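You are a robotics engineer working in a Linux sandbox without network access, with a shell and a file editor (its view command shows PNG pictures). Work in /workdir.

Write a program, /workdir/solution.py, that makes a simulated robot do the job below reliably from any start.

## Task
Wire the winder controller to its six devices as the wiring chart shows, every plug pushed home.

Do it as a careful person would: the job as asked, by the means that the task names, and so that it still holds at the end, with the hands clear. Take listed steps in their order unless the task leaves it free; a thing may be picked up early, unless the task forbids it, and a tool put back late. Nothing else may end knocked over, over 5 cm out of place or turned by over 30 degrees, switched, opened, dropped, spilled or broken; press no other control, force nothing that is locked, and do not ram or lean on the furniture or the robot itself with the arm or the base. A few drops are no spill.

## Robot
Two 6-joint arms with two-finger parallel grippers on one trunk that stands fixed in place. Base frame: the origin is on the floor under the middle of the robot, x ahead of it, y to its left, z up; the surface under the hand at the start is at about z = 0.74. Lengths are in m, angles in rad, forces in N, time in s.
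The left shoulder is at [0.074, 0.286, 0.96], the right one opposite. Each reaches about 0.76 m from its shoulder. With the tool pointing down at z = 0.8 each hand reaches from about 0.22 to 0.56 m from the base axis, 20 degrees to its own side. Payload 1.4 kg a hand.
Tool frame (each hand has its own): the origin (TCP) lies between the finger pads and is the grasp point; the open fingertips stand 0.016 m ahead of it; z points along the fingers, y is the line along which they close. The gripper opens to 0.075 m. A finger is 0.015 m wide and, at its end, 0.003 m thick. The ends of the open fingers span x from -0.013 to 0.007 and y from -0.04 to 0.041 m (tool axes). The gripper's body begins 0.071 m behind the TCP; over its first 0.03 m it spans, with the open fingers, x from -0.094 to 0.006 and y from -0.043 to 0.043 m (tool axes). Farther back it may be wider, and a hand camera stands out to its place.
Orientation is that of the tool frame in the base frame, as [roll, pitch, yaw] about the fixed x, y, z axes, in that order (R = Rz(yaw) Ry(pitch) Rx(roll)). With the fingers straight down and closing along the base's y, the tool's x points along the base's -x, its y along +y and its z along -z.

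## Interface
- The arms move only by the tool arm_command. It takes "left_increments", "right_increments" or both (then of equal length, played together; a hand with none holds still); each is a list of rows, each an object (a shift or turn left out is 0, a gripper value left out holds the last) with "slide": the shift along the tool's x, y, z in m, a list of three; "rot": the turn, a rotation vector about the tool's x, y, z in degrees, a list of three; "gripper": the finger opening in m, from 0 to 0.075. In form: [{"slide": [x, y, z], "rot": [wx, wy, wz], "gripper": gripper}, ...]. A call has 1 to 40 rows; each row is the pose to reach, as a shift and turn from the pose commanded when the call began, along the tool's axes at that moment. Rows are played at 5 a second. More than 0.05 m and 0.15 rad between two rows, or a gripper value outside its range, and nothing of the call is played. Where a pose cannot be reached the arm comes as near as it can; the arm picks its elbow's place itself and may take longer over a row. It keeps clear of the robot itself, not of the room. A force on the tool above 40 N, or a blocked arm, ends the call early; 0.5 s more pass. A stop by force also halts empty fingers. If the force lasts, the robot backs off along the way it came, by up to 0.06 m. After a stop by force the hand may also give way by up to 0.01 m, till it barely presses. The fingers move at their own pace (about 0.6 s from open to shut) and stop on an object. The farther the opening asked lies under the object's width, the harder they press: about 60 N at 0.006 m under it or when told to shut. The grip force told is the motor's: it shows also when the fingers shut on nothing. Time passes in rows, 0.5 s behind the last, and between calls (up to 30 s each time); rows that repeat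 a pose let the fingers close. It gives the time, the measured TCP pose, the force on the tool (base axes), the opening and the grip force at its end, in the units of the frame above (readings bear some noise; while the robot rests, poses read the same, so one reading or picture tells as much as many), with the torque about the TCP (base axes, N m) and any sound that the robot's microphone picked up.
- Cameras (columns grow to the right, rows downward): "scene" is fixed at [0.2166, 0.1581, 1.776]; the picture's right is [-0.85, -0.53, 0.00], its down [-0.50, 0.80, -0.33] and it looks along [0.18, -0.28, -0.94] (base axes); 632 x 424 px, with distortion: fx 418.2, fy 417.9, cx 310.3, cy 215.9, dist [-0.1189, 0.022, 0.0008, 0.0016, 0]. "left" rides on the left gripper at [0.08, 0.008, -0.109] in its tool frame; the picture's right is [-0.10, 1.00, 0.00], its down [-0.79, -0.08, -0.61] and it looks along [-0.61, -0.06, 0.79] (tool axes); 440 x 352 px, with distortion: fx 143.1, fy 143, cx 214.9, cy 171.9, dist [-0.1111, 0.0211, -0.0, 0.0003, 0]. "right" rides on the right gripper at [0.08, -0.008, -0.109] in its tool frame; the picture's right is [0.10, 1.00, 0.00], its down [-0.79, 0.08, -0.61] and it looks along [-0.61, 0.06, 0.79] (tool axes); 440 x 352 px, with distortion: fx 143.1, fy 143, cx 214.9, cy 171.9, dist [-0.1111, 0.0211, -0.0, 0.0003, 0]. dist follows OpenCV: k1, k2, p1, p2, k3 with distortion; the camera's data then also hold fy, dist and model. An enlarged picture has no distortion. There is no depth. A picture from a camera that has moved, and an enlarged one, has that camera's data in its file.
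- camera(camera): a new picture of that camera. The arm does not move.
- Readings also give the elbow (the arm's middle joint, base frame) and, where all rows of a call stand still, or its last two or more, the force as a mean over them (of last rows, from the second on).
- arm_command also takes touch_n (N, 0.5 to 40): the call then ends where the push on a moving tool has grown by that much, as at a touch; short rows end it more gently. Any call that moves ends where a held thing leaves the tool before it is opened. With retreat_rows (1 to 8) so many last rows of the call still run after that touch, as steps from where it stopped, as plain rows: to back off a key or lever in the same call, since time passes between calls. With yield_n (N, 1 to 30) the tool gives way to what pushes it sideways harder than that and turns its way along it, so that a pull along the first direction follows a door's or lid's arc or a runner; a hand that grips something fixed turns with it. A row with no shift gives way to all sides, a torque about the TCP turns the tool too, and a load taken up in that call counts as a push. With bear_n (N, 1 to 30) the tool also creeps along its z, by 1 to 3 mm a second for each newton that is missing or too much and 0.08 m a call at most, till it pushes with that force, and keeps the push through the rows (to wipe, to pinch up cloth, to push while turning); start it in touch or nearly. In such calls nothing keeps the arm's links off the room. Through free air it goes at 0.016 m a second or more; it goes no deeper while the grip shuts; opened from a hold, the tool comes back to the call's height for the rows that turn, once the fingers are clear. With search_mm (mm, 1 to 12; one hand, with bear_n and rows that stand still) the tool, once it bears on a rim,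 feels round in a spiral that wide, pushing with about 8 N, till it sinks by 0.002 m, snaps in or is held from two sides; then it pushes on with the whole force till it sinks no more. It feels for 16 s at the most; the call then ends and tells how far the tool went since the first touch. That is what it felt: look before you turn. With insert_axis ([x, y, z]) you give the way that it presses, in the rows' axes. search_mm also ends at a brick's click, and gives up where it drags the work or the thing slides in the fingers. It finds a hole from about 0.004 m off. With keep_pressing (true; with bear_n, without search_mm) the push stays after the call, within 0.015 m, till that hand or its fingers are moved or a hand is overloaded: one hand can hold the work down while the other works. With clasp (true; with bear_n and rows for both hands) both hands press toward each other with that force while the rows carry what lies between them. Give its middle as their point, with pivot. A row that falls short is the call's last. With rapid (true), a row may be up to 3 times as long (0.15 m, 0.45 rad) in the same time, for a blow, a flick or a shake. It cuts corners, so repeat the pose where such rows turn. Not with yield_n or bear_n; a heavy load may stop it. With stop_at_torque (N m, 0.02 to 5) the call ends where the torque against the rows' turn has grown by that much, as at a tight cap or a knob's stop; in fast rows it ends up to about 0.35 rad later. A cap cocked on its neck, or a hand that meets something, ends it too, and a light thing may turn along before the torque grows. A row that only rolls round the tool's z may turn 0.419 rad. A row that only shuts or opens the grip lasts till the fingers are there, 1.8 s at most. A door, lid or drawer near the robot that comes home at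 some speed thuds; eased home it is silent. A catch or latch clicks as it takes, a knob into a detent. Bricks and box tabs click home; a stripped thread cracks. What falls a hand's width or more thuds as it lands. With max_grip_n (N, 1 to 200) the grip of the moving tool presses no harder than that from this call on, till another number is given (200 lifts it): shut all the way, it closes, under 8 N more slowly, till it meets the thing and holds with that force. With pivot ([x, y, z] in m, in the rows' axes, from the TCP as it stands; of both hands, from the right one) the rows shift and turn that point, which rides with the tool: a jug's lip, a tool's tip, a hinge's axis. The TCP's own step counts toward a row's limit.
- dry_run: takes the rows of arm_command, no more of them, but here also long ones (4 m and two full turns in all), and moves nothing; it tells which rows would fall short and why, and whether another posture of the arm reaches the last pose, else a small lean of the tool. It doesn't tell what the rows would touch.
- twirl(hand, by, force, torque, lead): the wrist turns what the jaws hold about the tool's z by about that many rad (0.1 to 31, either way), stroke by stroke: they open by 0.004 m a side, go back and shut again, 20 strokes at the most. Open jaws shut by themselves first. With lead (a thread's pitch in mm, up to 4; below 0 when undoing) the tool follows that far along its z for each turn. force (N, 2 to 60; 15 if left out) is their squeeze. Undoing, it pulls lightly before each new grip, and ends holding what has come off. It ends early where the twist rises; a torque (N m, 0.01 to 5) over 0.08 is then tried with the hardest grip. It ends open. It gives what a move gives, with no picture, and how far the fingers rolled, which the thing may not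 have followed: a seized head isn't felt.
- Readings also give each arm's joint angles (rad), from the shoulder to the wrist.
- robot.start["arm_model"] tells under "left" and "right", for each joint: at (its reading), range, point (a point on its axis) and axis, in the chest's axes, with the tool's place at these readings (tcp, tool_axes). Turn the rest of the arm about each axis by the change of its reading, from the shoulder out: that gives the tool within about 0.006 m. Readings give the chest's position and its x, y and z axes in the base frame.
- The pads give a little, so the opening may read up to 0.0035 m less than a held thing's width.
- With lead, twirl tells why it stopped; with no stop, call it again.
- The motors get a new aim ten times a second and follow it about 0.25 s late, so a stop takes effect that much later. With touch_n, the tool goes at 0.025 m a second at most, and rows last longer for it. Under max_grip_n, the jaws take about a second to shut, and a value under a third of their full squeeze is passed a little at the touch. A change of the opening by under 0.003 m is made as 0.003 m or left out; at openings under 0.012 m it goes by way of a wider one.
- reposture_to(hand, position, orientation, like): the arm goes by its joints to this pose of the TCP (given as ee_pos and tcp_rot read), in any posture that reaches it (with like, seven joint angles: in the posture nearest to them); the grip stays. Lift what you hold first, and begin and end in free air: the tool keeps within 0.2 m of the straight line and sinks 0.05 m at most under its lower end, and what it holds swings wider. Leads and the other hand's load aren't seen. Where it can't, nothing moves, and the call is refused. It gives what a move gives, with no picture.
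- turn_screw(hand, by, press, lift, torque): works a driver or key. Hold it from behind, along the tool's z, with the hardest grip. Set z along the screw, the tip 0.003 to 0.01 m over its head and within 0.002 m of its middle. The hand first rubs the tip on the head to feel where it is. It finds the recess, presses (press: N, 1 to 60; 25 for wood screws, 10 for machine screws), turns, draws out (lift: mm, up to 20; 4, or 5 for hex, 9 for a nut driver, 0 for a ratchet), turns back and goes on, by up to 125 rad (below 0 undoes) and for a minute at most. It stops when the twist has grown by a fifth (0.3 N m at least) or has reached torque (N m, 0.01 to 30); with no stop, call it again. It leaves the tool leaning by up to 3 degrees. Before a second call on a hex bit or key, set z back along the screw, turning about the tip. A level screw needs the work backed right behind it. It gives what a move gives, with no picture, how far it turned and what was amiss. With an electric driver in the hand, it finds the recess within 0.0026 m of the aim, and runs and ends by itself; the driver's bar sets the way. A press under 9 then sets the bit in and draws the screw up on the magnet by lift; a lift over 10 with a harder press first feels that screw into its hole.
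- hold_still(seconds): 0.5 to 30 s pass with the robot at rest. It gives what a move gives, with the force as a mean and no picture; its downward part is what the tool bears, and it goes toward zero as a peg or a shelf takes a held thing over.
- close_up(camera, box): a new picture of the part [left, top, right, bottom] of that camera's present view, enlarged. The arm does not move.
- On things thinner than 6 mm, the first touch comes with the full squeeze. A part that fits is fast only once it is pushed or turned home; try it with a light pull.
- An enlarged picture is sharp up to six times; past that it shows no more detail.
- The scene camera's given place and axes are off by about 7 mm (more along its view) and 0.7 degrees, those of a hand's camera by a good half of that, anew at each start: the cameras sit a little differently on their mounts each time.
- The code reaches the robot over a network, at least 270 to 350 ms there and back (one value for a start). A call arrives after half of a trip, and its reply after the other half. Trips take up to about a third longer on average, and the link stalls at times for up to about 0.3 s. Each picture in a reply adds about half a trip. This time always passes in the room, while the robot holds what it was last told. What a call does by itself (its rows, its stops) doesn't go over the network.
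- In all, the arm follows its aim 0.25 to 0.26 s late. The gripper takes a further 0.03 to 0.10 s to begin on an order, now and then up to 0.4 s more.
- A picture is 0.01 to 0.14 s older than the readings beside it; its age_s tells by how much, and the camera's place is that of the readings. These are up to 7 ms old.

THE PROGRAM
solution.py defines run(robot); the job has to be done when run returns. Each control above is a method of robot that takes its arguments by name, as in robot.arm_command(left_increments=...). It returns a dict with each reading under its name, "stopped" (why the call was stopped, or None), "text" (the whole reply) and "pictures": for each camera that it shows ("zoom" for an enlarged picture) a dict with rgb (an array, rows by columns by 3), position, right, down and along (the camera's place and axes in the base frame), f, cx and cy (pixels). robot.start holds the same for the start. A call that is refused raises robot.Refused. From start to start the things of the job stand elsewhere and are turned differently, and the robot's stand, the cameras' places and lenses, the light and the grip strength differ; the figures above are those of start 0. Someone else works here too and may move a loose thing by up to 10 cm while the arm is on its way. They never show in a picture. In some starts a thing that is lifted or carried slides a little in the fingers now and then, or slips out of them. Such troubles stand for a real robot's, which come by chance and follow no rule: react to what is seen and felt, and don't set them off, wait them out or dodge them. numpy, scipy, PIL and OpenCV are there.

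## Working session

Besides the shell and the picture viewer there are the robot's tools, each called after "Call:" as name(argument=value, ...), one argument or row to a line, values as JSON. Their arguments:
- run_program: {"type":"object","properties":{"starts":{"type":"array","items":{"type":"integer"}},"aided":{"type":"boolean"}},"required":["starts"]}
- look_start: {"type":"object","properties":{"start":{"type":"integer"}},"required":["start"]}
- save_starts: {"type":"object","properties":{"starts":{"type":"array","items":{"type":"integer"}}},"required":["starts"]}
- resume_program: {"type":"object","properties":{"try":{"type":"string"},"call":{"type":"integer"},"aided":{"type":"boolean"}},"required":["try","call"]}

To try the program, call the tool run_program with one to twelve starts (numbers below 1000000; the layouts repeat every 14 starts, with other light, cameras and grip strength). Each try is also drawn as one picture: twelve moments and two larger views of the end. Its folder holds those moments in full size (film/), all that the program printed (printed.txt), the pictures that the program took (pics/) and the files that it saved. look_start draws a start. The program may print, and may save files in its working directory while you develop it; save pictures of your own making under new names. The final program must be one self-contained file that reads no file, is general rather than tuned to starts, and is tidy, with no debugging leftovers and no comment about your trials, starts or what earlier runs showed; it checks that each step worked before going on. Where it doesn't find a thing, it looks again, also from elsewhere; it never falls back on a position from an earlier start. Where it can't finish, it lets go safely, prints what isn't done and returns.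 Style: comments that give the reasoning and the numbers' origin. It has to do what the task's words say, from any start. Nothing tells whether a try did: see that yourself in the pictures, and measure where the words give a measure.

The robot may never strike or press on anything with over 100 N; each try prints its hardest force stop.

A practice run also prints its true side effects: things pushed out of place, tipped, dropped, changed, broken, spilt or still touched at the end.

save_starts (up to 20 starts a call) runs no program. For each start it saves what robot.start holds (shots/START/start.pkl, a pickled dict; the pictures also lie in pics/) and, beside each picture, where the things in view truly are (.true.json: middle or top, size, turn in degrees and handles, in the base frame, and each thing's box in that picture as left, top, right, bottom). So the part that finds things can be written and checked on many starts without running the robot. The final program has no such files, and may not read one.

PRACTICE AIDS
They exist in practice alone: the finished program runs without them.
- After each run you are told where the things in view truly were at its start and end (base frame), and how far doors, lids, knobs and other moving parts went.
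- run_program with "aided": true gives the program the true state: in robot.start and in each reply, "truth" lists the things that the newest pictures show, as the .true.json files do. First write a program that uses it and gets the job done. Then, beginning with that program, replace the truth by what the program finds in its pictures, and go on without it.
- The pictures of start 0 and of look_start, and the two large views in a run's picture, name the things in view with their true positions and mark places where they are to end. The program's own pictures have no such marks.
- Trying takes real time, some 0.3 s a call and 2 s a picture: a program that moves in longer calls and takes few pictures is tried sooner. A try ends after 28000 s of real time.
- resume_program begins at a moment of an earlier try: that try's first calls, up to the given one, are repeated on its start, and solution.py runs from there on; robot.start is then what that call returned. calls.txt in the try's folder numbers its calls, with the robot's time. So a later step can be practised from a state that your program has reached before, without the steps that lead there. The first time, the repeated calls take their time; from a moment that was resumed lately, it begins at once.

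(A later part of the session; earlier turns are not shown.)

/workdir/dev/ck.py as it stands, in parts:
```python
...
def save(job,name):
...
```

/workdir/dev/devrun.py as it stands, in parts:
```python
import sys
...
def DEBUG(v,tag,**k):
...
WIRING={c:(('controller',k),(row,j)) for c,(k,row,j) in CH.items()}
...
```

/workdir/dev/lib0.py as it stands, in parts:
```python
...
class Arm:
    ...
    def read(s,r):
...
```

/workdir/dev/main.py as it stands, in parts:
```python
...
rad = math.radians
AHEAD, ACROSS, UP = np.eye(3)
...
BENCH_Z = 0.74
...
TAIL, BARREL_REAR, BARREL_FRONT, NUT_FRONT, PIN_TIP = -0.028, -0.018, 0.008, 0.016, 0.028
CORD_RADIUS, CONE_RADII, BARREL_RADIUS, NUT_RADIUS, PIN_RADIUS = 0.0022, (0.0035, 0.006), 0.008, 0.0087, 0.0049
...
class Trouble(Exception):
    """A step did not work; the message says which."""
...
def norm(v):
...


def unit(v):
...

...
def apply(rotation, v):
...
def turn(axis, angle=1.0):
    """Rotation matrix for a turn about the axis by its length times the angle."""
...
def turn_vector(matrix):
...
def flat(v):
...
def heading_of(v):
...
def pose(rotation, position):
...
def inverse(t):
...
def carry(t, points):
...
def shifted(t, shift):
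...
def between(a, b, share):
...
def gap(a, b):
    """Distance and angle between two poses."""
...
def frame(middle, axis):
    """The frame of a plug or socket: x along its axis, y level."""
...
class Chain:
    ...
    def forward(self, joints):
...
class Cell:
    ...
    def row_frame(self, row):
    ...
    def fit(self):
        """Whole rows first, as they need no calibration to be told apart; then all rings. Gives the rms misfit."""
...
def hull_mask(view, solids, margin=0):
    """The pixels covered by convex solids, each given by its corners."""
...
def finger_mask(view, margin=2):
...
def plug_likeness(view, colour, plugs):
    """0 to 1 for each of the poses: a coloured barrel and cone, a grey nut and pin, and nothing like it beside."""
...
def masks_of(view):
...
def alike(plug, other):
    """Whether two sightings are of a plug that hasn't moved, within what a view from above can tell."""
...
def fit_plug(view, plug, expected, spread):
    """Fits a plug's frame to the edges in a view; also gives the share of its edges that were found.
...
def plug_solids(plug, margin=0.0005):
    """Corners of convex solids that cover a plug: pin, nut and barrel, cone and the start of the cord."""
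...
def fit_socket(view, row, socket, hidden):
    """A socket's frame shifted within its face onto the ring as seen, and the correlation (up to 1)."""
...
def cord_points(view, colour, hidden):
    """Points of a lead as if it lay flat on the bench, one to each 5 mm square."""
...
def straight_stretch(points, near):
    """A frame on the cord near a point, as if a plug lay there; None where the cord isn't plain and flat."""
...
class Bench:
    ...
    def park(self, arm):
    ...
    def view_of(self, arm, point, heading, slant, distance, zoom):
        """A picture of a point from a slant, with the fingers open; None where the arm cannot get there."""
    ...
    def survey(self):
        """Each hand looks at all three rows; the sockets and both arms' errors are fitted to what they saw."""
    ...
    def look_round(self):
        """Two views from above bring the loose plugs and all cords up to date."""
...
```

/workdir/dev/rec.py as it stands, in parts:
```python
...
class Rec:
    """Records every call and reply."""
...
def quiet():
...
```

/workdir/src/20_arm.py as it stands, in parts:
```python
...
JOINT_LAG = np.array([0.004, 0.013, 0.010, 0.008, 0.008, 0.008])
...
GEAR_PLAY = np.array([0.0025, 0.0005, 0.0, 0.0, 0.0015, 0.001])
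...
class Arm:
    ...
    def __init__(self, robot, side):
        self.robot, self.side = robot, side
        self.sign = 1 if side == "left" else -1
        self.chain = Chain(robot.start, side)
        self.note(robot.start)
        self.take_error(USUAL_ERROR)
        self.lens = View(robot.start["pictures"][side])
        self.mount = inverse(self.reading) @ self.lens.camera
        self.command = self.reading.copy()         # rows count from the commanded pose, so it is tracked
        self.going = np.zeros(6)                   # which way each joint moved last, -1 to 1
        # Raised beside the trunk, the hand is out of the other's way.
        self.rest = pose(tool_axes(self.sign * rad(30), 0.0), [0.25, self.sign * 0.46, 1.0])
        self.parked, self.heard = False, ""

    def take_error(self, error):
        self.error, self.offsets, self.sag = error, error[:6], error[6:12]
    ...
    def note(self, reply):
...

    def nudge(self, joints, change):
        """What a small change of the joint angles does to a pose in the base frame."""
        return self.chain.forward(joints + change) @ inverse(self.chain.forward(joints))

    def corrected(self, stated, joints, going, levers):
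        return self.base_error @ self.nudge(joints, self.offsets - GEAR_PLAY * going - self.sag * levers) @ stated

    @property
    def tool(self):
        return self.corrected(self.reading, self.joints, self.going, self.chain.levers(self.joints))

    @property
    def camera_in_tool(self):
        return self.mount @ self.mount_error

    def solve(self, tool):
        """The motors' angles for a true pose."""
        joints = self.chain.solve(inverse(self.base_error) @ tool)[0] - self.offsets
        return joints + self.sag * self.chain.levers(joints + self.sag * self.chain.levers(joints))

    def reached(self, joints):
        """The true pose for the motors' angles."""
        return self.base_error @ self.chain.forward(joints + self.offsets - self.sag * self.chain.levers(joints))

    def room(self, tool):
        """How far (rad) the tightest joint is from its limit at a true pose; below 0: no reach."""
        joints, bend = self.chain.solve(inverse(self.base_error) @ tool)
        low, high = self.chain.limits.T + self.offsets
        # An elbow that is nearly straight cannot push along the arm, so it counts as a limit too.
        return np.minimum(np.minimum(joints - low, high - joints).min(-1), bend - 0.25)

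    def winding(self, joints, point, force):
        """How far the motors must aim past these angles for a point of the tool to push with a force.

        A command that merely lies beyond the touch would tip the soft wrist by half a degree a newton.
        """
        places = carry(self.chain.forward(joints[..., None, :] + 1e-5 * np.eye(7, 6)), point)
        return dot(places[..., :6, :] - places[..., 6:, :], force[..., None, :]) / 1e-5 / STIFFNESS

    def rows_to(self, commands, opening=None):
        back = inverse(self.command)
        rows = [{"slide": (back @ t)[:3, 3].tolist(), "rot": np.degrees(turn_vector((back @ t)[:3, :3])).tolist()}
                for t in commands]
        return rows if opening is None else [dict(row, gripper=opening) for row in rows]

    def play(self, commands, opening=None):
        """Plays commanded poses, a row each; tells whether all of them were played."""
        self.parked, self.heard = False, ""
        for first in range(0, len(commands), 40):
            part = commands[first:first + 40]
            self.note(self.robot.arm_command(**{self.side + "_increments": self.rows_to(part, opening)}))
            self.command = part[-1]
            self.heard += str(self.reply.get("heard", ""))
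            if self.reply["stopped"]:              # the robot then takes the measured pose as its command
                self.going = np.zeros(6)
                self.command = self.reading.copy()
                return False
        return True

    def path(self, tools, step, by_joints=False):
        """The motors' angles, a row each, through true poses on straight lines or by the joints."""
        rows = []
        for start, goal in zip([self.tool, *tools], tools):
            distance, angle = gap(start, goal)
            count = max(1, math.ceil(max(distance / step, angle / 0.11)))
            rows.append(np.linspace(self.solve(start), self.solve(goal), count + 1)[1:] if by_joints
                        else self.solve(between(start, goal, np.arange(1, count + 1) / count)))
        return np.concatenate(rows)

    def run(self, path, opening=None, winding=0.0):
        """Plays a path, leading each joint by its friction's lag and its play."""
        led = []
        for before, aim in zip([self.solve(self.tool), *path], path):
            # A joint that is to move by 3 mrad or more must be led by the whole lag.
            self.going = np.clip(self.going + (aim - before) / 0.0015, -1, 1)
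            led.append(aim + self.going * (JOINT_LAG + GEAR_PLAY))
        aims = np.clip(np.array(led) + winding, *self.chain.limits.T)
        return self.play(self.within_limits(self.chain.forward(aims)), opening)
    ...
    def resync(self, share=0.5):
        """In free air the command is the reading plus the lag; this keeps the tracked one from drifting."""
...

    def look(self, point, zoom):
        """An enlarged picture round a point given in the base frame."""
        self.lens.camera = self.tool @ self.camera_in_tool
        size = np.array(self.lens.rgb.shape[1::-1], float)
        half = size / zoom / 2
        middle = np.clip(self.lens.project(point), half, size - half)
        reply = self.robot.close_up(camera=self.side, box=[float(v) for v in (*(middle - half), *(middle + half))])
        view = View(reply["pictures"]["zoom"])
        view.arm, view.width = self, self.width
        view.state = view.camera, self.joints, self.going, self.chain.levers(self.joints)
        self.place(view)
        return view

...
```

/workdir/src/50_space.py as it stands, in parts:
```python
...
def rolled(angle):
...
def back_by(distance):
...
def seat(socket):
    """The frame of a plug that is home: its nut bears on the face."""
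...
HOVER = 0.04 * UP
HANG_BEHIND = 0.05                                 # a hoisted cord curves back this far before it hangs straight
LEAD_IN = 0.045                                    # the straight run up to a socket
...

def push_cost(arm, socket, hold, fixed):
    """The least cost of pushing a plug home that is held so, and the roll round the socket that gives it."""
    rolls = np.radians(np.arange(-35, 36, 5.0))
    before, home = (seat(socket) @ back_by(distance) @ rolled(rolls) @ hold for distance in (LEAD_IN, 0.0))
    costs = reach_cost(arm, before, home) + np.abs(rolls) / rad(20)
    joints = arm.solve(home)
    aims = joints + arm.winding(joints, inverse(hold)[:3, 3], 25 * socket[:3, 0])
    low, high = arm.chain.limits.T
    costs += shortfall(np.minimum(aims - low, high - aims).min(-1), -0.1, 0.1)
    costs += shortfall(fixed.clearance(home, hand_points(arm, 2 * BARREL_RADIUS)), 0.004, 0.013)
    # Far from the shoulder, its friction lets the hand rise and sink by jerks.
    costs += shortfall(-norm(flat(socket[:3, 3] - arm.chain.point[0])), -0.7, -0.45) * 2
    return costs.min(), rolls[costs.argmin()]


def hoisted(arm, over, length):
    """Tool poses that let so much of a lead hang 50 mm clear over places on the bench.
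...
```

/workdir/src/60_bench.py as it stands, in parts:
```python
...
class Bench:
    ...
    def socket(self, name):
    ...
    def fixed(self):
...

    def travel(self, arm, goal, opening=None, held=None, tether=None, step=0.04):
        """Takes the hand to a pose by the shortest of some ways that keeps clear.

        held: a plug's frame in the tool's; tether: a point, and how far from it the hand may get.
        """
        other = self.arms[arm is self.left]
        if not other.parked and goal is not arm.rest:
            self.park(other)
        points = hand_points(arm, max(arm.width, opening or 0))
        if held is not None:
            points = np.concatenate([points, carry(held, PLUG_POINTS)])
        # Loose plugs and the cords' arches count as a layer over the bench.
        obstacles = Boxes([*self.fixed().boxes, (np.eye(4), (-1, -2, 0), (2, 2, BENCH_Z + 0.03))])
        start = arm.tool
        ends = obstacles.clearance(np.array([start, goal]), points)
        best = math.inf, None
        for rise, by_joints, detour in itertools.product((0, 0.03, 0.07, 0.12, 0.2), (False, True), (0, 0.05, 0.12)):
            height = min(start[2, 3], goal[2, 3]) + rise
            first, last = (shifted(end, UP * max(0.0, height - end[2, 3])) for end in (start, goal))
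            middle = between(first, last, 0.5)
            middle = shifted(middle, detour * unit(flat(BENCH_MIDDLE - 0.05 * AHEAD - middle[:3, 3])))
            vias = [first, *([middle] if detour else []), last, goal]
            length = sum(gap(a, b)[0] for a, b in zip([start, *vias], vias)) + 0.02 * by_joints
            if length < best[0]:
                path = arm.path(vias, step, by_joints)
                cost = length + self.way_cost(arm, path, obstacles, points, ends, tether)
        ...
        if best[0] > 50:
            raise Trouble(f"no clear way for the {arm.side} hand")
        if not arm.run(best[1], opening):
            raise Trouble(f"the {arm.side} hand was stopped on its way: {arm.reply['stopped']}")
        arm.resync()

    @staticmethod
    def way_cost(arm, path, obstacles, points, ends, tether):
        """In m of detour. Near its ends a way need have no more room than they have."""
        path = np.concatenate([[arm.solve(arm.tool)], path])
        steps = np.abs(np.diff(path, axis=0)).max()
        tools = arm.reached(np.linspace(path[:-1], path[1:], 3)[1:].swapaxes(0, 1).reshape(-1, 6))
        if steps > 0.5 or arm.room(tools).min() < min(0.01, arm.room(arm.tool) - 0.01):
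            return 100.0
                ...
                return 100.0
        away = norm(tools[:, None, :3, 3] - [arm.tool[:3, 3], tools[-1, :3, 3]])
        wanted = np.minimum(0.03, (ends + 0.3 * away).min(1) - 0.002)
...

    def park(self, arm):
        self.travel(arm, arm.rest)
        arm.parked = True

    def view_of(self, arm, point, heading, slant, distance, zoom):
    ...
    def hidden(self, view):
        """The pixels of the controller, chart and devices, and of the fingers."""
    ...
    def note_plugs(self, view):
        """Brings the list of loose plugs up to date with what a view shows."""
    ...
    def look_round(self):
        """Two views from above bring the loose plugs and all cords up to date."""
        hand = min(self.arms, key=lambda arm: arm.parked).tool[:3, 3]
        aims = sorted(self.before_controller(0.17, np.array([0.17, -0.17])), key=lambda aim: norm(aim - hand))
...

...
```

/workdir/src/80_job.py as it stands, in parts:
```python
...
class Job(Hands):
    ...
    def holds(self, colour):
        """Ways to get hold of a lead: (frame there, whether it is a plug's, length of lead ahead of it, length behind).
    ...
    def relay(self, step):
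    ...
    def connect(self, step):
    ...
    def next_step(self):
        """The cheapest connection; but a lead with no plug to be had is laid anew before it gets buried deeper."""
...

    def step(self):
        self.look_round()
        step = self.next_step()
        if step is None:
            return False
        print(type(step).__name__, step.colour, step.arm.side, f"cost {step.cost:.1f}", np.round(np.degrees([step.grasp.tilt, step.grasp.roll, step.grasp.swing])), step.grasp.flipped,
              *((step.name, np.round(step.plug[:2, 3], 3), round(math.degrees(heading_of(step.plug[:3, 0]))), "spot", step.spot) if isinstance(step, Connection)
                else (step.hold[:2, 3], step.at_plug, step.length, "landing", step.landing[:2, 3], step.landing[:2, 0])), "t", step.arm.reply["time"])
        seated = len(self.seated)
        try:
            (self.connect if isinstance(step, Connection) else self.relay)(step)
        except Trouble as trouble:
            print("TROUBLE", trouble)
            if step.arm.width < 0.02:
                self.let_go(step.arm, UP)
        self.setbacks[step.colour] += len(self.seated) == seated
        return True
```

View /workdir/v/m.png

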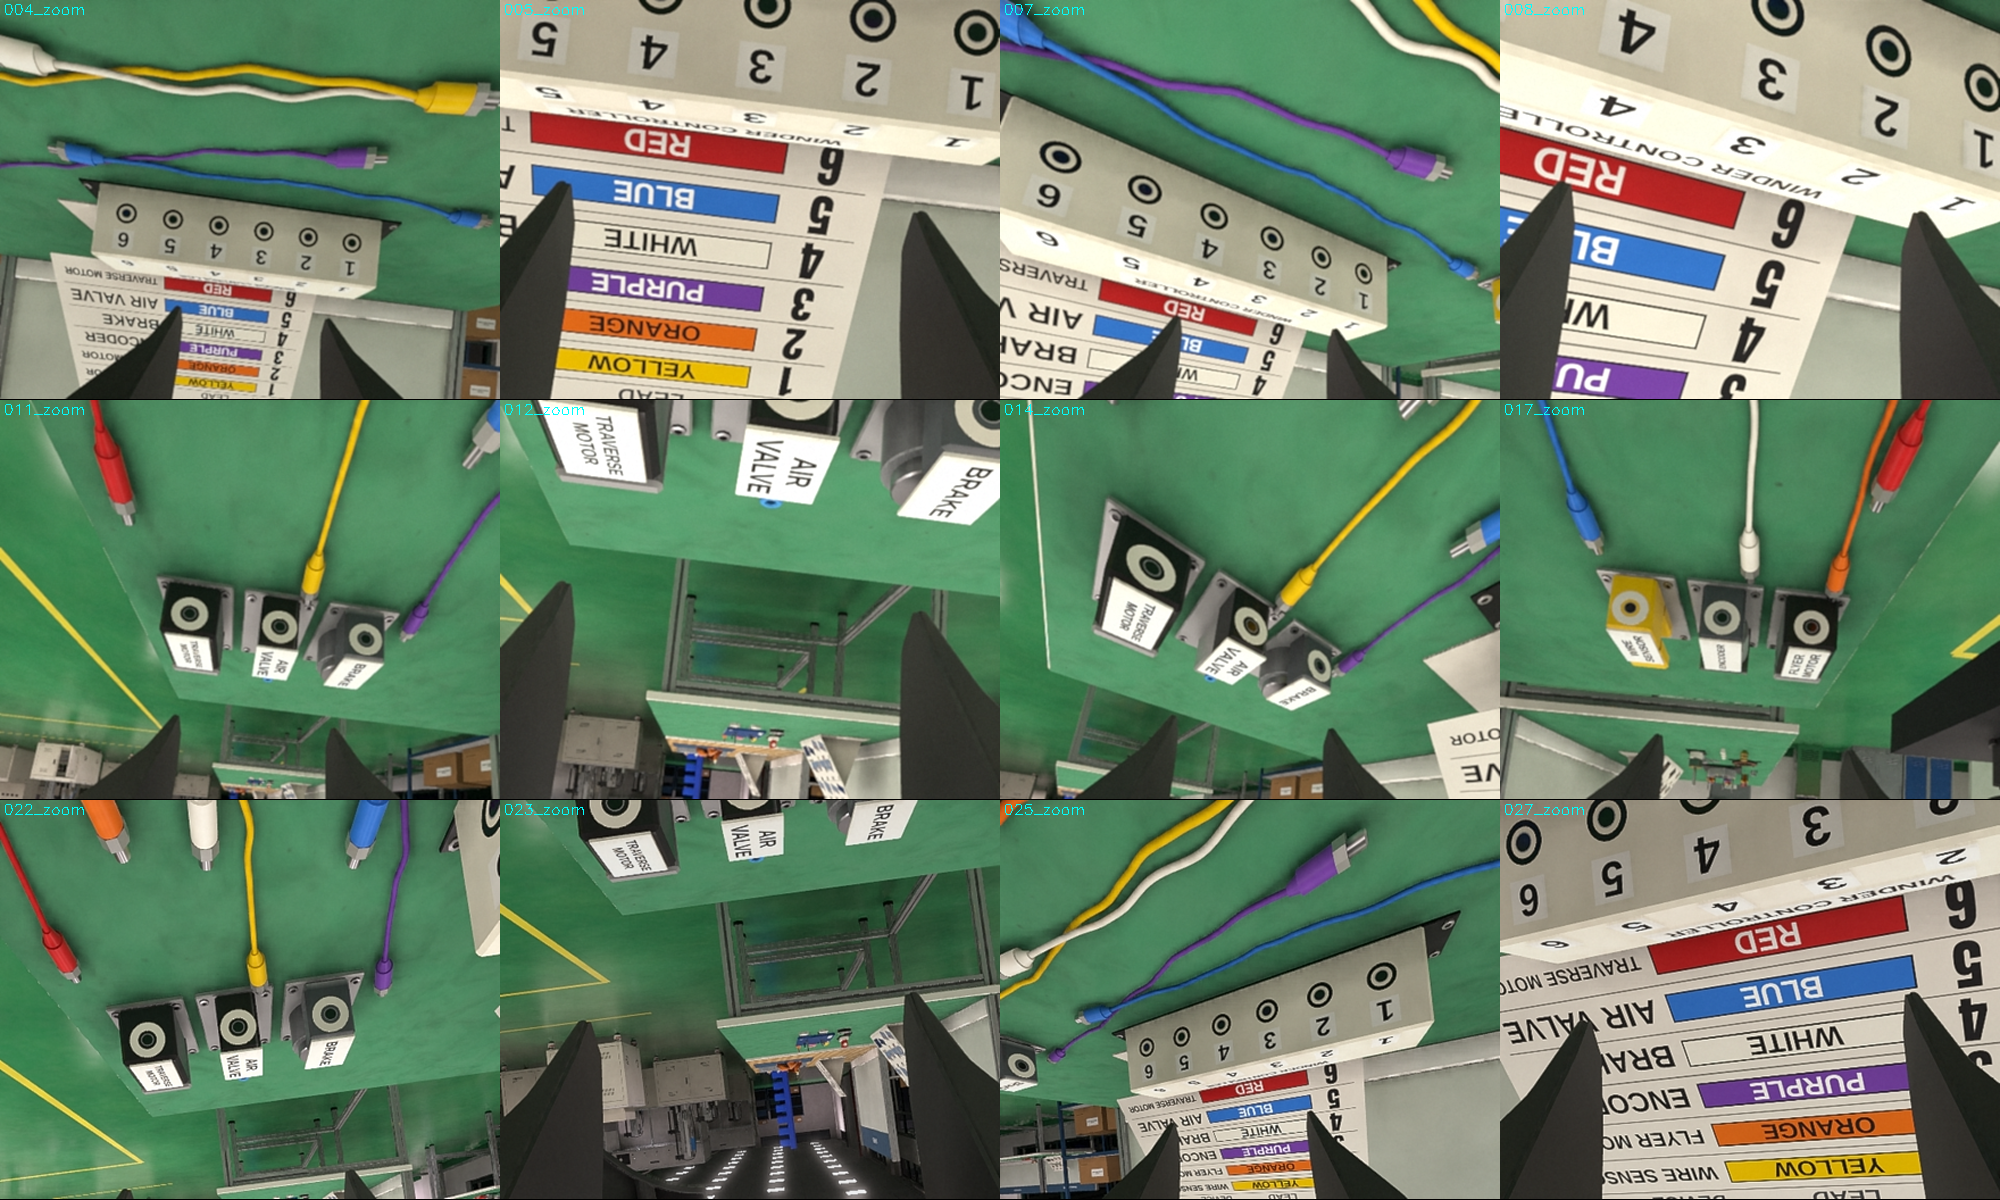

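```bash
cd /workdir && cp -r src src_v2 && python3 - <<'E'
s=open('src/20_arm.py').read()
a=s.index("    def rows_to("); b=s.index("    def look(")
s=s[:a]+'''    @property
    def end(self):
        """Where the hand will be once the waiting rows are played."""
        return self.reached(self.aim) if self.waiting else self.tool

    @property
    def last_command(self):
        return self.waiting[-1][0] if self.waiting else self.command

    def path(self, tools, step, by_joints=False):
        """The motors' angles, a row each, through true poses on straight lines or by the joints."""
        rows = []
        for start, goal in zip([self.end, *tools], tools):
            distance, angle = gap(start, goal)
            count = max(1, math.ceil(max(distance / step, angle / 0.125)))
            rows.append(np.linspace(self.solve(start), self.solve(goal), count + 1)[1:] if by_joints
                        else self.solve(between(start, goal, np.arange(1, count + 1) / count)))
        return np.concatenate(rows)

    def add(self, path, opening=None, winding=0.0):
        """Adds a path to the waiting rows, leading each joint by its friction's lag and its play."""
        self.parked, self.aim = False, self.solve(self.end)
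        for aim, more in zip(path, np.broadcast_to(winding, path.shape)):
            # A joint that is to move by 3 mrad or more must be led by the whole lag.
            self.going, self.aim = np.clip(self.going + (aim - self.aim) / 0.0015, -1, 1), aim
            command = self.chain.forward(np.clip(aim + self.going * (JOINT_LAG + GEAR_PLAY) + more, *self.chain.limits.T))
            distance, angle = gap(self.last_command, command)
            count = max(1, math.ceil(max(distance / 0.049, angle / 0.147)))       # a row may be 0.05 m and 0.15 rad
            self.waiting += [(row, opening) for row in between(self.last_command, command, np.arange(1, count + 1) / count)]

    def follow(self, tools, opening=None, step=0.03):
        self.add(self.path(tools, step), opening)

    def grip(self, opening):
        """A row that only works the fingers lasts till they are there."""
        self.aim = self.solve(self.end)
        self.waiting.append((self.last_command, opening))

    def play(self):
        """Plays the waiting rows, 40 to a call; tells whether all of them were played."""
        waiting, self.waiting, self.heard = self.waiting, [], ""
        for first in range(0, len(waiting), 40):
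            rows = []
            for command, opening in waiting[first:first + 40]:
                step = inverse(self.command) @ command
                rows.append({"slide": step[:3, 3].tolist(), "rot": np.degrees(turn_vector(step[:3, :3])).tolist(),
                             **({} if opening is None else {"gripper": opening})})
            self.note(self.robot.arm_command(**{self.side + "_increments": rows}))
            self.command = command
            self.heard += str(self.reply.get("heard", ""))
            if self.reply["stopped"]:              # the robot then takes the measured pose as its command
                self.going, self.command = np.zeros(6), self.reading.copy()
                return False
        return True

    def arrive(self):
        """Plays rows that end in free air. There the command is the reading plus the lag, which keeps its track true."""
        if self.waiting:
            if not self.play():
                raise Trouble(f"the {self.side} hand was stopped on its way: {self.reply['stopped']}")
            self.command = between(self.command, self.nudge(self.joints, self.going * JOINT_LAG) @ self.reading, 0.5)

'''+s[b:]
s=s.replace('''        """An enlarged picture round a point given in the base frame."""
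''','''        """An enlarged picture round a point given in the base frame."""
        self.arrive()
''')
s=s.replace('''        self.parked, self.heard = False, ""

    def take_error''','''        # Each call costs nearly a second, so rows (command, opening) wait till a reading or a picture is needed.
        self.waiting, self.aim = [], None
        self.parked, self.heard = False, ""

    def take_error''')
open('src/20_arm.py','w').write(s)

s=open('src/60_bench.py').read()
s=s.replace("tether=None, step=0.04):","tether=None, step=0.045):").replace('"""Takes the hand to a pose by','"""Sends the hand to a pose by')
s=s.replace("        start = arm.tool\n","        start = arm.end\n")
s=s.replace('''            vias = [first, *([middle] if detour else []), last, goal]
''','''            vias = [via for via in (first, *([middle] if detour else []), last)
                    if min(sum(gap(via, end)) for end in (start, goal)) > 0.001] + [goal]
''')
s=s.replace('''        if not arm.run(best[1], opening):
            raise Trouble(f"the {arm.side} hand was stopped on its way: {arm.reply['stopped']}")
        arm.resync()
''','''        arm.add(best[1], opening)
''')
s=s.replace("path = np.concatenate([[arm.solve(arm.tool)], path])","start = arm.end\n        path = np.concatenate([[arm.solve(start)], path])")
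s=s.replace("min(0.01, arm.room(arm.tool) - 0.01)","min(0.01, arm.room(start) - 0.01)").replace("[arm.tool[:3, 3], tools[-1, :3, 3]]","[start[:3, 3], tools[-1, :3, 3]]")
s=s.replace('''        self.travel(arm, arm.rest)
        arm.parked = True''','''        self.travel(arm, arm.rest)
        arm.arrive()
        arm.parked = True''')
s=s.replace("arm.parked).tool[:3, 3]","arm.parked).end[:3, 3]")
open('src/60_bench.py','w').write(s)
s=open('src/50_space.py').read()
s=s.replace("HANG_BEHIND = 0.05 ","HANG_BEHIND = 0.08 ")
open('src/50_space.py','w').write(s)
E
cat > src/70_hands.py <<'E'
# ---- Handling a lead -----------------------------------------------------------------------
PIN_LENGTH = PIN_TIP - NUT_FRONT
PLUG_WIDTH = 0.0135, 0.0165                        # the 16 mm barrel reads 15; a cord caught beside it adds 2.5
CORD_WIDTH = 0.001, 0.0055                         # the pads give, so the 4.4 mm cord reads less
IN_HAND_SPREAD = np.array([0.004, 0.0007, 0.002, 0.1, 0.03])     # flat pads leave a plug free in their plane only
TWISTS = np.radians([0, 6, 12, 6, 0, -6, -12, -6, 0, 6, 0, 0])


class Push:
    """A held plug on its way into a socket. Depths are those of the pin's tip inside the face."""

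    def __init__(self, arm, socket, held, roll):
        self.arm, self.socket, self.held, self.roll = arm, socket, held, roll

    def tool_at(self, depth, twist=0.0):
        return seat(self.socket) @ back_by(PIN_LENGTH - np.asarray(depth)) @ rolled(self.roll + twist) @ inverse(self.held)

    @property
    def depth(self):
        """As the motors read it, which is too deep by 0.4 mm for each newton of push."""
        return carry(inverse(self.socket) @ self.arm.tool @ self.held, PIN_TIP * AHEAD)[0]

    def press(self, tools, forces):
        """Goes through the poses, bearing along the socket with these forces."""
        path = self.arm.solve(np.asarray(tools))
        self.arm.add(path, winding=self.arm.winding(path, self.held[:3, 3], np.outer(forces, self.socket[:3, 0])))
        lag = gap(self.arm.last_command, self.arm.end)[0]
        done = self.arm.play()
        P = inverse(self.socket) @ self.arm.tool @ self.held @ rolled(-self.roll)
        print(f"  press {forces[-1]:.0f}: lag {lag:.3f} tip", np.round(carry(P, PIN_TIP * AHEAD) * 1000, 1), "rot", np.round(np.degrees(turn_vector(P[:3, :3])), 1), "F", np.round(self.arm.force @ self.socket[:3, :3], 1), "M", np.round(np.array(self.arm.reply[self.arm.side + "_torque"]) @ self.socket[:3, :3], 2), self.arm.heard, (self.arm.reply["stopped"] or "")[:60])
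        return done

    def twisting(self, depth):
        """Poses that twist the plug to and fro, as far as the joints allow."""
        free = TWISTS[self.arm.room(self.tool_at(depth, TWISTS)) > 0.02]
        return self.tool_at(depth, np.clip(TWISTS, free.min(initial=0), free.max(initial=0)))

    def feel(self, radius):
        """A spiral out and back in, bearing lightly on the face, lets the pin drop into the hole."""
        count = round(radius / 0.000125)
        turns = np.arange(count) * 2 * math.pi / 7
        radii = radius * np.interp(np.arange(count), [-1, 0.75 * count, count - 1], [0, 1, 0])
        circling = radii[:, None] * np.column_stack([0 * turns, np.cos(turns), np.sin(turns)])
        spiral = shifted(self.tool_at(0.005), apply(self.socket[:3, :3], circling))
        self.press([*self.tool_at([-0.003, 0.001]), *spiral, *self.tool_at([0.008] * 2)], [0, 1.5, *[3] * count, 8, 8])

    def drive(self):
        """Pushes ever harder till the plug snaps in; tells whether it is home.

        The least cant jams the pin against any push the arm can give, and twisting frees it.
        """
        for forces in ((13, 21), (20, 26), (25, 31)):
            done = self.press(self.twisting(PIN_LENGTH), np.linspace(*forces, len(TWISTS)))
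            if "snap" in self.arm.heard:
                return True
            if not done:
                break
        # A stopped call tells no sound, so a light pull decides: only a plug that is home stays in.
        self.press(self.twisting(0.008), [-4.0] * len(TWISTS))
        return self.depth > 0.007


class Hands(Bench):
    """Taking, laying and plugging in. Each of these checks itself, and raises Trouble if it didn't work."""

    def pinch(self, arm, tool, grasp, narrow, widths):
        """Goes down to a grasp's pose and shuts the fingers."""
        # The fingers narrow while their tips are still above any cord that lies alongside, so as not to catch it.
        above = shifted(tool, max(0.0, grasp.depth - 0.001) * UP)
        arm.follow([shifted(tool, HOVER / 2), above, above], grasp.opening, step=0.01)
        arm.play()
        short = arm.tool[2, 3] - above[2, 3]
        if short < 0.005:
            arm.grip(narrow)
            arm.follow([shifted(tool, -0.001 * UP)] * 3)
            arm.grip(0.0)
            arm.play()
        print("  down", np.round((arm.tool - tool)[:3, 3] * 1000, 1), f"short {short * 1000:.1f} width {arm.width * 1000:.1f}")
        if not widths[0] < arm.width < widths[1]:
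            DEBUG(arm.look(tool[:3, 3], 3.5), "bad grip")
            self.let_go(arm, UP)
            raise Trouble("the fingers were held up" if short >= 0.005 else "the fingers shut on the wrong thing")

    def take_plug(self, arm, colour, plug, grasp):
        """Picks a plug up and gives its frame in the tool's."""
        self.travel(arm, shifted(plug @ grasp.take, HOVER), 0.045)
        view = arm.look(plug[:3, 3], 3.5)
        self.note_plugs(view)
        DEBUG(view, "hover", plug=(view.plugs[colour] or [plug])[0])
        near = [other for other in view.plugs[colour] if alike(plug, other)]
        if not near:
            raise Trouble(f"the {colour} plug is no longer where it was seen")
        print("  plug", np.round(near[0][:3, 3] * 1000, 1), "moved", np.round((near[0] - plug)[:3, 3] * 1000, 1))
        self.pinch(arm, near[0] @ grasp.take, grasp, 2 * BARREL_RADIUS + 0.002, PLUG_WIDTH)
        arm.follow([shifted(arm.end, HOVER)], step=0.02)
        self.lying[colour] = [other for other in self.lying[colour] if other is not near[0]]
        return inverse(grasp.hold)

    def take_cord(self, arm, colour, stretch, grasp):
        """Picks a cord up at a straight stretch."""
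        self.travel(arm, shifted(stretch @ grasp.take, HOVER), 0.045)
        view = arm.look(stretch[:3, 3], 2.5)
        DEBUG(view, "cord", plug=stretch)
        seen = straight_stretch(cord_points(view, colour, self.hidden(view)), stretch[:3, 3])
        if seen is None or abs(seen[:3, 0] @ stretch[:3, 0]) < 0.9:
            raise Trouble(f"the {colour} cord is no longer where it was seen")
        self.pinch(arm, shifted(stretch, seen[:3, 3] - stretch[:3, 3]) @ grasp.take, grasp, 0.013, CORD_WIDTH)
        arm.follow([shifted(arm.end, HOVER)], step=0.02)

    def held_plug(self, arm, colour, held, point):
        """Looks how the plug lies in the fingers: its frame in the tool's, and the view."""
        view = arm.look(point, 4)
        self.check_hold(arm, PLUG_WIDTH)
        expected = view.tool @ held
        plug, share = fit_plug(view, expected, expected, IN_HAND_SPREAD)
        if share < 0.75:                           # it has slid or tipped between the pads, farther than a fit reaches
            slides = np.array(list(itertools.product(np.arange(-0.016, 0.0161, 0.002), [0], np.arange(-0.008, 0.0081, 0.002))))
            plugs = (expected @ pose(turn(ACROSS, np.radians(np.arange(-36, 37, 6)))[:, None], slides)).reshape(-1, 4, 4)
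            masks_of(view)
            starts = plugs[np.argsort(-plug_likeness(view, colour, plugs))[:24:3]]
            plug, share = max([(plug, share), *(fit_plug(view, start, start, IN_HAND_SPREAD) for start in starts)], key=lambda fit: fit[1])
        moved = inverse(expected) @ plug
        print("  in hand", np.round(moved[:3, 3] * 1000, 1), np.round(np.degrees(turn_vector(moved[:3, :3])), 1), f"{share:.2f}", arm.width)
        return inverse(view.tool) @ plug, view

    @staticmethod
    def check_hold(arm, widths):
        if arm.width < widths[0]:
            raise Trouble("the lead slipped out of the fingers")

    @staticmethod
    def let_go(arm, way):
        """Opens the fingers with no load on them, and draws the hand back."""
        arm.follow([arm.end] * 2)
        arm.grip(0.028)
        arm.follow([shifted(arm.end, 0.045 * way)], step=0.02)

    def put_down(self, arm, held, plug, tether=None):
        """Lays the held plug on the bench and lets go of it."""
        tool = plug @ inverse(held)
        self.travel(arm, shifted(tool, HOVER), held=held, tether=tether)
        arm.follow([shifted(tool, 0.002 * UP)], step=0.015)
        self.let_go(arm, UP)
        arm.arrive()

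    def lay(self, arm, length, spot, end, held=None, tether=None):
        """Draws the lead out from under other cords by lifting it till it hangs, and lays it down on top of them.

        The plug at that length from the hand lands on the spot; the hand ends at the end pose.
        """
        here, away = arm.end, flat(end[:3, 3] - spot)
        if length > 0.3:
            first, top = (hoisted(arm, over, length) for over in (here[:3, 3], spot))
        else:
            first, top = (pose(tool[:3, :3], flat(over) + (BENCH_Z + 0.05 + length) * UP)
                          for tool, over in ((here, here[:3, 3]), (end, spot)))
        # A hand that sinks as fast as it moves off leaves the lead straight, and neither drags nor pushes its plug.
        sunk = min(0.6 * length, norm(away))
        share = min(1.0, (sunk + 0.05) / (top[2, 3] - end[2, 3]))
        halfway = pose(between(top, end, share)[:3, :3], flat(spot) + sunk * unit(away) + (BENCH_Z + length - sunk) * UP)
        for tool, step in ((first, 0.04), (top, 0.025), (shifted(top, -0.045 * UP), 0.015), (halfway, 0.035), (end, 0.035)):
            if tool is end or (arm.room(tool) > 0.03 and not (tether and norm(tool[:3, 3] - tether[0]) > tether[1])):
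                self.travel(arm, tool, held=held, tether=tether, step=step)
            else:
                print("  lay: pose left out", np.round(tool[:3, 3], 3), arm.room(tool))

    def insert(self, arm, colour, name, held, tether):
        """Pushes the held plug home and lets go of it."""
        push = Push(arm, self.socket(name), held, push_cost(arm, self.socket(name), inverse(held), self.fixed())[1])
        self.travel(arm, push.tool_at(PIN_LENGTH - LEAD_IN), held=held, tether=tether)
        # Bearing with 8 N, the tip reads up to 5 mm deep on the rim, and over 6 mm in the hole.
        for radius, in_hole in ((0.003, 0.005), (0.004, 0.004), (0.003, 0.003), (0.0045, 0.003)):
            arm.follow([push.tool_at(-0.008)], step=0.0125)
            push.held, view = self.held_plug(arm, colour, push.held, push.socket[:3, 3])
            plug = view.tool @ push.held
            seen, score = fit_socket(view, name[0], push.socket, finger_mask(view) | hull_mask(view, plug_solids(plug), 1))
            print("  socket", np.round((inverse(push.socket) @ seen)[:3, 3] * 1000, 1), f"{score:.2f}", "depth", round(push.depth * 1000, 1))
            DEBUG(view, "near", plug=plug, socket=seen)
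            if score > 0.7:
                push.socket = seen
            if push_cost(arm, push.socket, inverse(push.held), self.fixed(), push.roll)[0] > 50:
                raise Trouble(f"the {colour} plug cannot be pushed home as it is held")
            push.feel(radius)
            if "snap" in arm.heard or (push.depth > in_hole and push.drive()):
                self.seated[name] = colour
                arm.follow([push.tool_at(PIN_LENGTH)])
                return self.let_go(arm, -arm.end[:3, 2])
        arm.follow([push.tool_at(-0.02)], step=0.01)
        raise Trouble(f"the {colour} plug did not go home")
E
python3 - <<'E'
s=open('/workdir/src/50_space.py').read()
s=s.replace('''def push_cost(arm, socket, hold, fixed):
    """The least cost of pushing a plug home that is held so, and the roll round the socket that gives it."""
    rolls = np.radians(np.arange(-35, 36, 5.0))
''','''def push_cost(arm, socket, hold, fixed, rolls=np.radians(np.arange(-35, 36, 5.0))):
    """The least cost of pushing a plug home that is held so, and the roll round the socket that gives it."""
    rolls = np.atleast_1d(rolls)
''')
open('/workdir/src/50_space.py','w').write(s)
E
grep -n "arm.tool\|\.run(\|resync" src/60_bench.py src/80_job.py; cat dev/build.sh
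```

```text
src/60_bench.py:130:                    tips.append(arm.look(carry(arm.tool, finger_apexes(0).mean(0)), 4))
#!/bin/sh
cd /workdir; cat src/*.py > dev/main.py
```

```bash
cd /workdir && python3 - <<'E'
s=open('src/80_job.py').read()
a=s.index("    def step(self):")
s=s[:a]+'''    def step(self):
        """Looks at the bench and does one thing; tells whether there was anything that it could do."""
        self.look_round()
        step = self.next_step()
        if step is None:
            return False
        print(type(step).__name__, step.colour, step.arm.side, f"cost {step.cost:.1f}", np.round(np.degrees([step.grasp.tilt, step.grasp.roll, step.grasp.swing])), step.grasp.flipped,
              *((step.name, np.round(step.plug[:2, 3], 3), round(math.degrees(heading_of(step.plug[:3, 0]))), "spot", step.spot) if isinstance(step, Connection)
                else (step.hold[:2, 3], step.at_plug, step.length, "landing", step.landing[:2, 3], step.landing[:2, 0])), "t", step.arm.reply["time"])
        self.setbacks[step.colour] += 1
        if isinstance(step, Connection):
            self.connect(step)
            self.setbacks[step.colour] -= 1
        else:
            self.relay(step)
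        return True

    def recover(self):
        """After trouble: finishes the move that was begun, and lets go of what a hand still holds."""
        for arm in self.arms:
            arm.play()
            if arm.width < 0.02:
                self.let_go(arm, UP)
                arm.play()
'''
open('src/80_job.py','w').write(s)
E
sh dev/build.sh; cat > solution.py <<'E'
import sys
sys.path.insert(0,'/workdir/dev')
from devrun import *
def run(robot):
    robot=rec.Rec(robot); rec.quiet()
    J=Job(robot); J.wiring=WIRING
    J.survey()
    for v in J.cell.views: DEBUG(v,'survey',rows=J.cell.rows)
    F=J.cell.row_frame('controller')
    v=J.view_of(J.left,carry(F,[0.2,0,0.09]),heading_of(F[:3,0]),rad(55),0.42,2)
    if v is not None: DEBUG(v,'chart',rows=J.cell.rows)
    ck.save(J,'survey')
    for k in range(24):
        if len(J.seated)==12: break
        try:
            if not J.step(): print('nothing to do'); break
        except Trouble as t:
            print('TROUBLE',t); J.recover()
        for a in J.arms: a.arrive()
        ck.save(J,f's{k}')
    print('seated',len(J.seated),J.seated)
    for row,side in (('right',0),('controller',-0.09),('controller',0.09),('left',0)):
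        F=J.cell.row_frame(row)
        for arm in sorted(J.arms,key=lambda a:a.parked):
            v=J.view_of(arm,carry(F,[-0.01,side,0]),heading_of(F[:3,0]),rad(35),0.27,2.6)
            if v is not None: DEBUG(v,'inspect',rows=J.cell.rows); break
    for a in J.arms:
        if not a.parked: J.park(a)
E
```

```text
(no output)
```

Call:
run_program(
  starts=[0,5],
)

```text
start 0: the program ran to its end; ended at 1179 s after 431 calls; force stops 1, the hardest at 40 N; side effects: none; picture: runs/020_start0/film.png
truly, at the start (base frame, m): orange lead middle [0.342, -0.021, 0.743]; orange plug middle [0.319, 0.212, 0.748], turned 5.0 degrees; orange plug middle [0.364, -0.254, 0.748], turned -174.0 degrees; purple lead middle [0.52, -0.221, 0.743]; purple plug middle [0.467, 0.007, 0.748], turned 13.0 degrees; purple plug middle [0.573, -0.448, 0.748], turned -167.0 degrees; yellow lead middle [0.425, -0.181, 0.743]; yellow plug middle [0.401, 0.052, 0.748], turned 6.0 degrees; yellow plug middle [0.448, -0.413, 0.748], turned -175.0 degrees; red lead middle [0.302, -0.123, 0.743]; red plug middle [0.311, 0.111, 0.748], turned -2.0 degrees; red plug middle [0.292, -0.357, 0.748], turned 178.0 degrees; blue lead middle [0.527, -0.051, 0.743]; blue plug middle [0.537, 0.183, 0.748], turned -3.0 degrees; blue plug middle [0.516, -0.284, 0.749], turned 175.0 degrees; white lead middle [0.416, -0.035, 0.744]
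truly, at the end (base frame, m): orange lead middle [0.253, 0.038, 0.745]; orange plug middle [0.335, 0.224, 0.782], turned 0.0 degrees; orange plug middle [0.314, -0.117, 0.748], turned -108.0 degrees; purple lead middle [0.508, -0.229, 0.743]; purple plug middle [0.505, -0.005, 0.748], turned -17.0 degrees; purple plug middle [0.574, -0.451, 0.748], turned -164.0 degrees; yellow lead middle [0.493, 0.056, 0.774]; yellow plug middle [0.554, 0.05, 0.782], turned -90.0 degrees; yellow plug middle [0.515, 0.224, 0.781], turned -179.0 degrees; red lead middle [0.373, -0.258, 0.761]; red plug middle [0.335, -0.424, 0.782], turned -179.0 degrees; red plug middle [0.546, -0.25, 0.783], turned -91.0 degrees; blue lead middle [0.412, -0.244, 0.755]; blue plug middle [0.554, -0.19, 0.782], turned -90.0 degrees; blue plug middle [0.425, -0.424, 0.782], turned -180.0 degrees; white lead middle [0.458, -0.233, 0.758]

start 5: the program ran to its end; ended at 831 s after 346 calls; force stops 0; side effects: none; picture: runs/020_start5/film.png
truly, at the start (base frame, m): orange lead middle [0.28, 0.02, 0.743]; orange plug middle [0.269, 0.254, 0.748], turned 3.0 degrees; orange plug middle [0.291, -0.214, 0.748], turned -177.0 degrees; purple lead middle [0.453, -0.11, 0.743]; purple plug middle [0.428, 0.121, 0.748], turned 3.0 degrees; purple plug middle [0.498, -0.338, 0.748], turned -173.0 degrees; yellow lead middle [0.339, -0.013, 0.743]; yellow plug middle [0.336, 0.221, 0.748], turned 1.0 degrees; yellow plug middle [0.342, -0.246, 0.748], turned -179.0 degrees; red lead middle [0.239, -0.089, 0.743]; red plug middle [0.245, 0.145, 0.748], turned -2.0 degrees; red plug middle [0.232, -0.323, 0.748], turned 178.0 degrees; blue lead middle [0.482, -0.027,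 0.744]; blue plug middle [0.503, 0.206, 0.748], turned -4.0 degrees; blue plug middle [0.442, -0.257, 0.749], turned 169.0 degrees; white lead middle [0.396, -0.006, 0.743]
truly, at the end (base frame, m): orange lead middle [0.317, 0.108, 0.761]; orange plug middle [0.503, 0.04, 0.782], turned -90.0 degrees; orange plug middle [0.285, 0.274, 0.782], turned 0.0 degrees; purple lead middle [0.36, 0.077, 0.765]; purple plug middle [0.504, -0.02, 0.783], turned -91.0 degrees; purple plug middle [0.375, 0.274, 0.782], turned 0.0 degrees; yellow lead middle [0.396, 0.127, 0.76]; yellow plug middle [0.465, 0.274, 0.782], turned 0.0 degrees; yellow plug middle [0.501, 0.1, 0.783], turned -92.0 degrees; red lead middle [0.216, -0.166, 0.749]; red plug middle [0.285, -0.374, 0.782], turned 180.0 degrees; red plug middle [0.231, 0.037, 0.748], turned -34.0 degrees; blue lead middle [0.301, -0.163, 0.754]; blue plug middle [0.375, -0.374, 0.782], turned -5.0 degrees; blue plug middle [0.279, 0.015, 0.749], turned -67.0 degrees; white lead middle [0.408, -0.185, 0.759]
```

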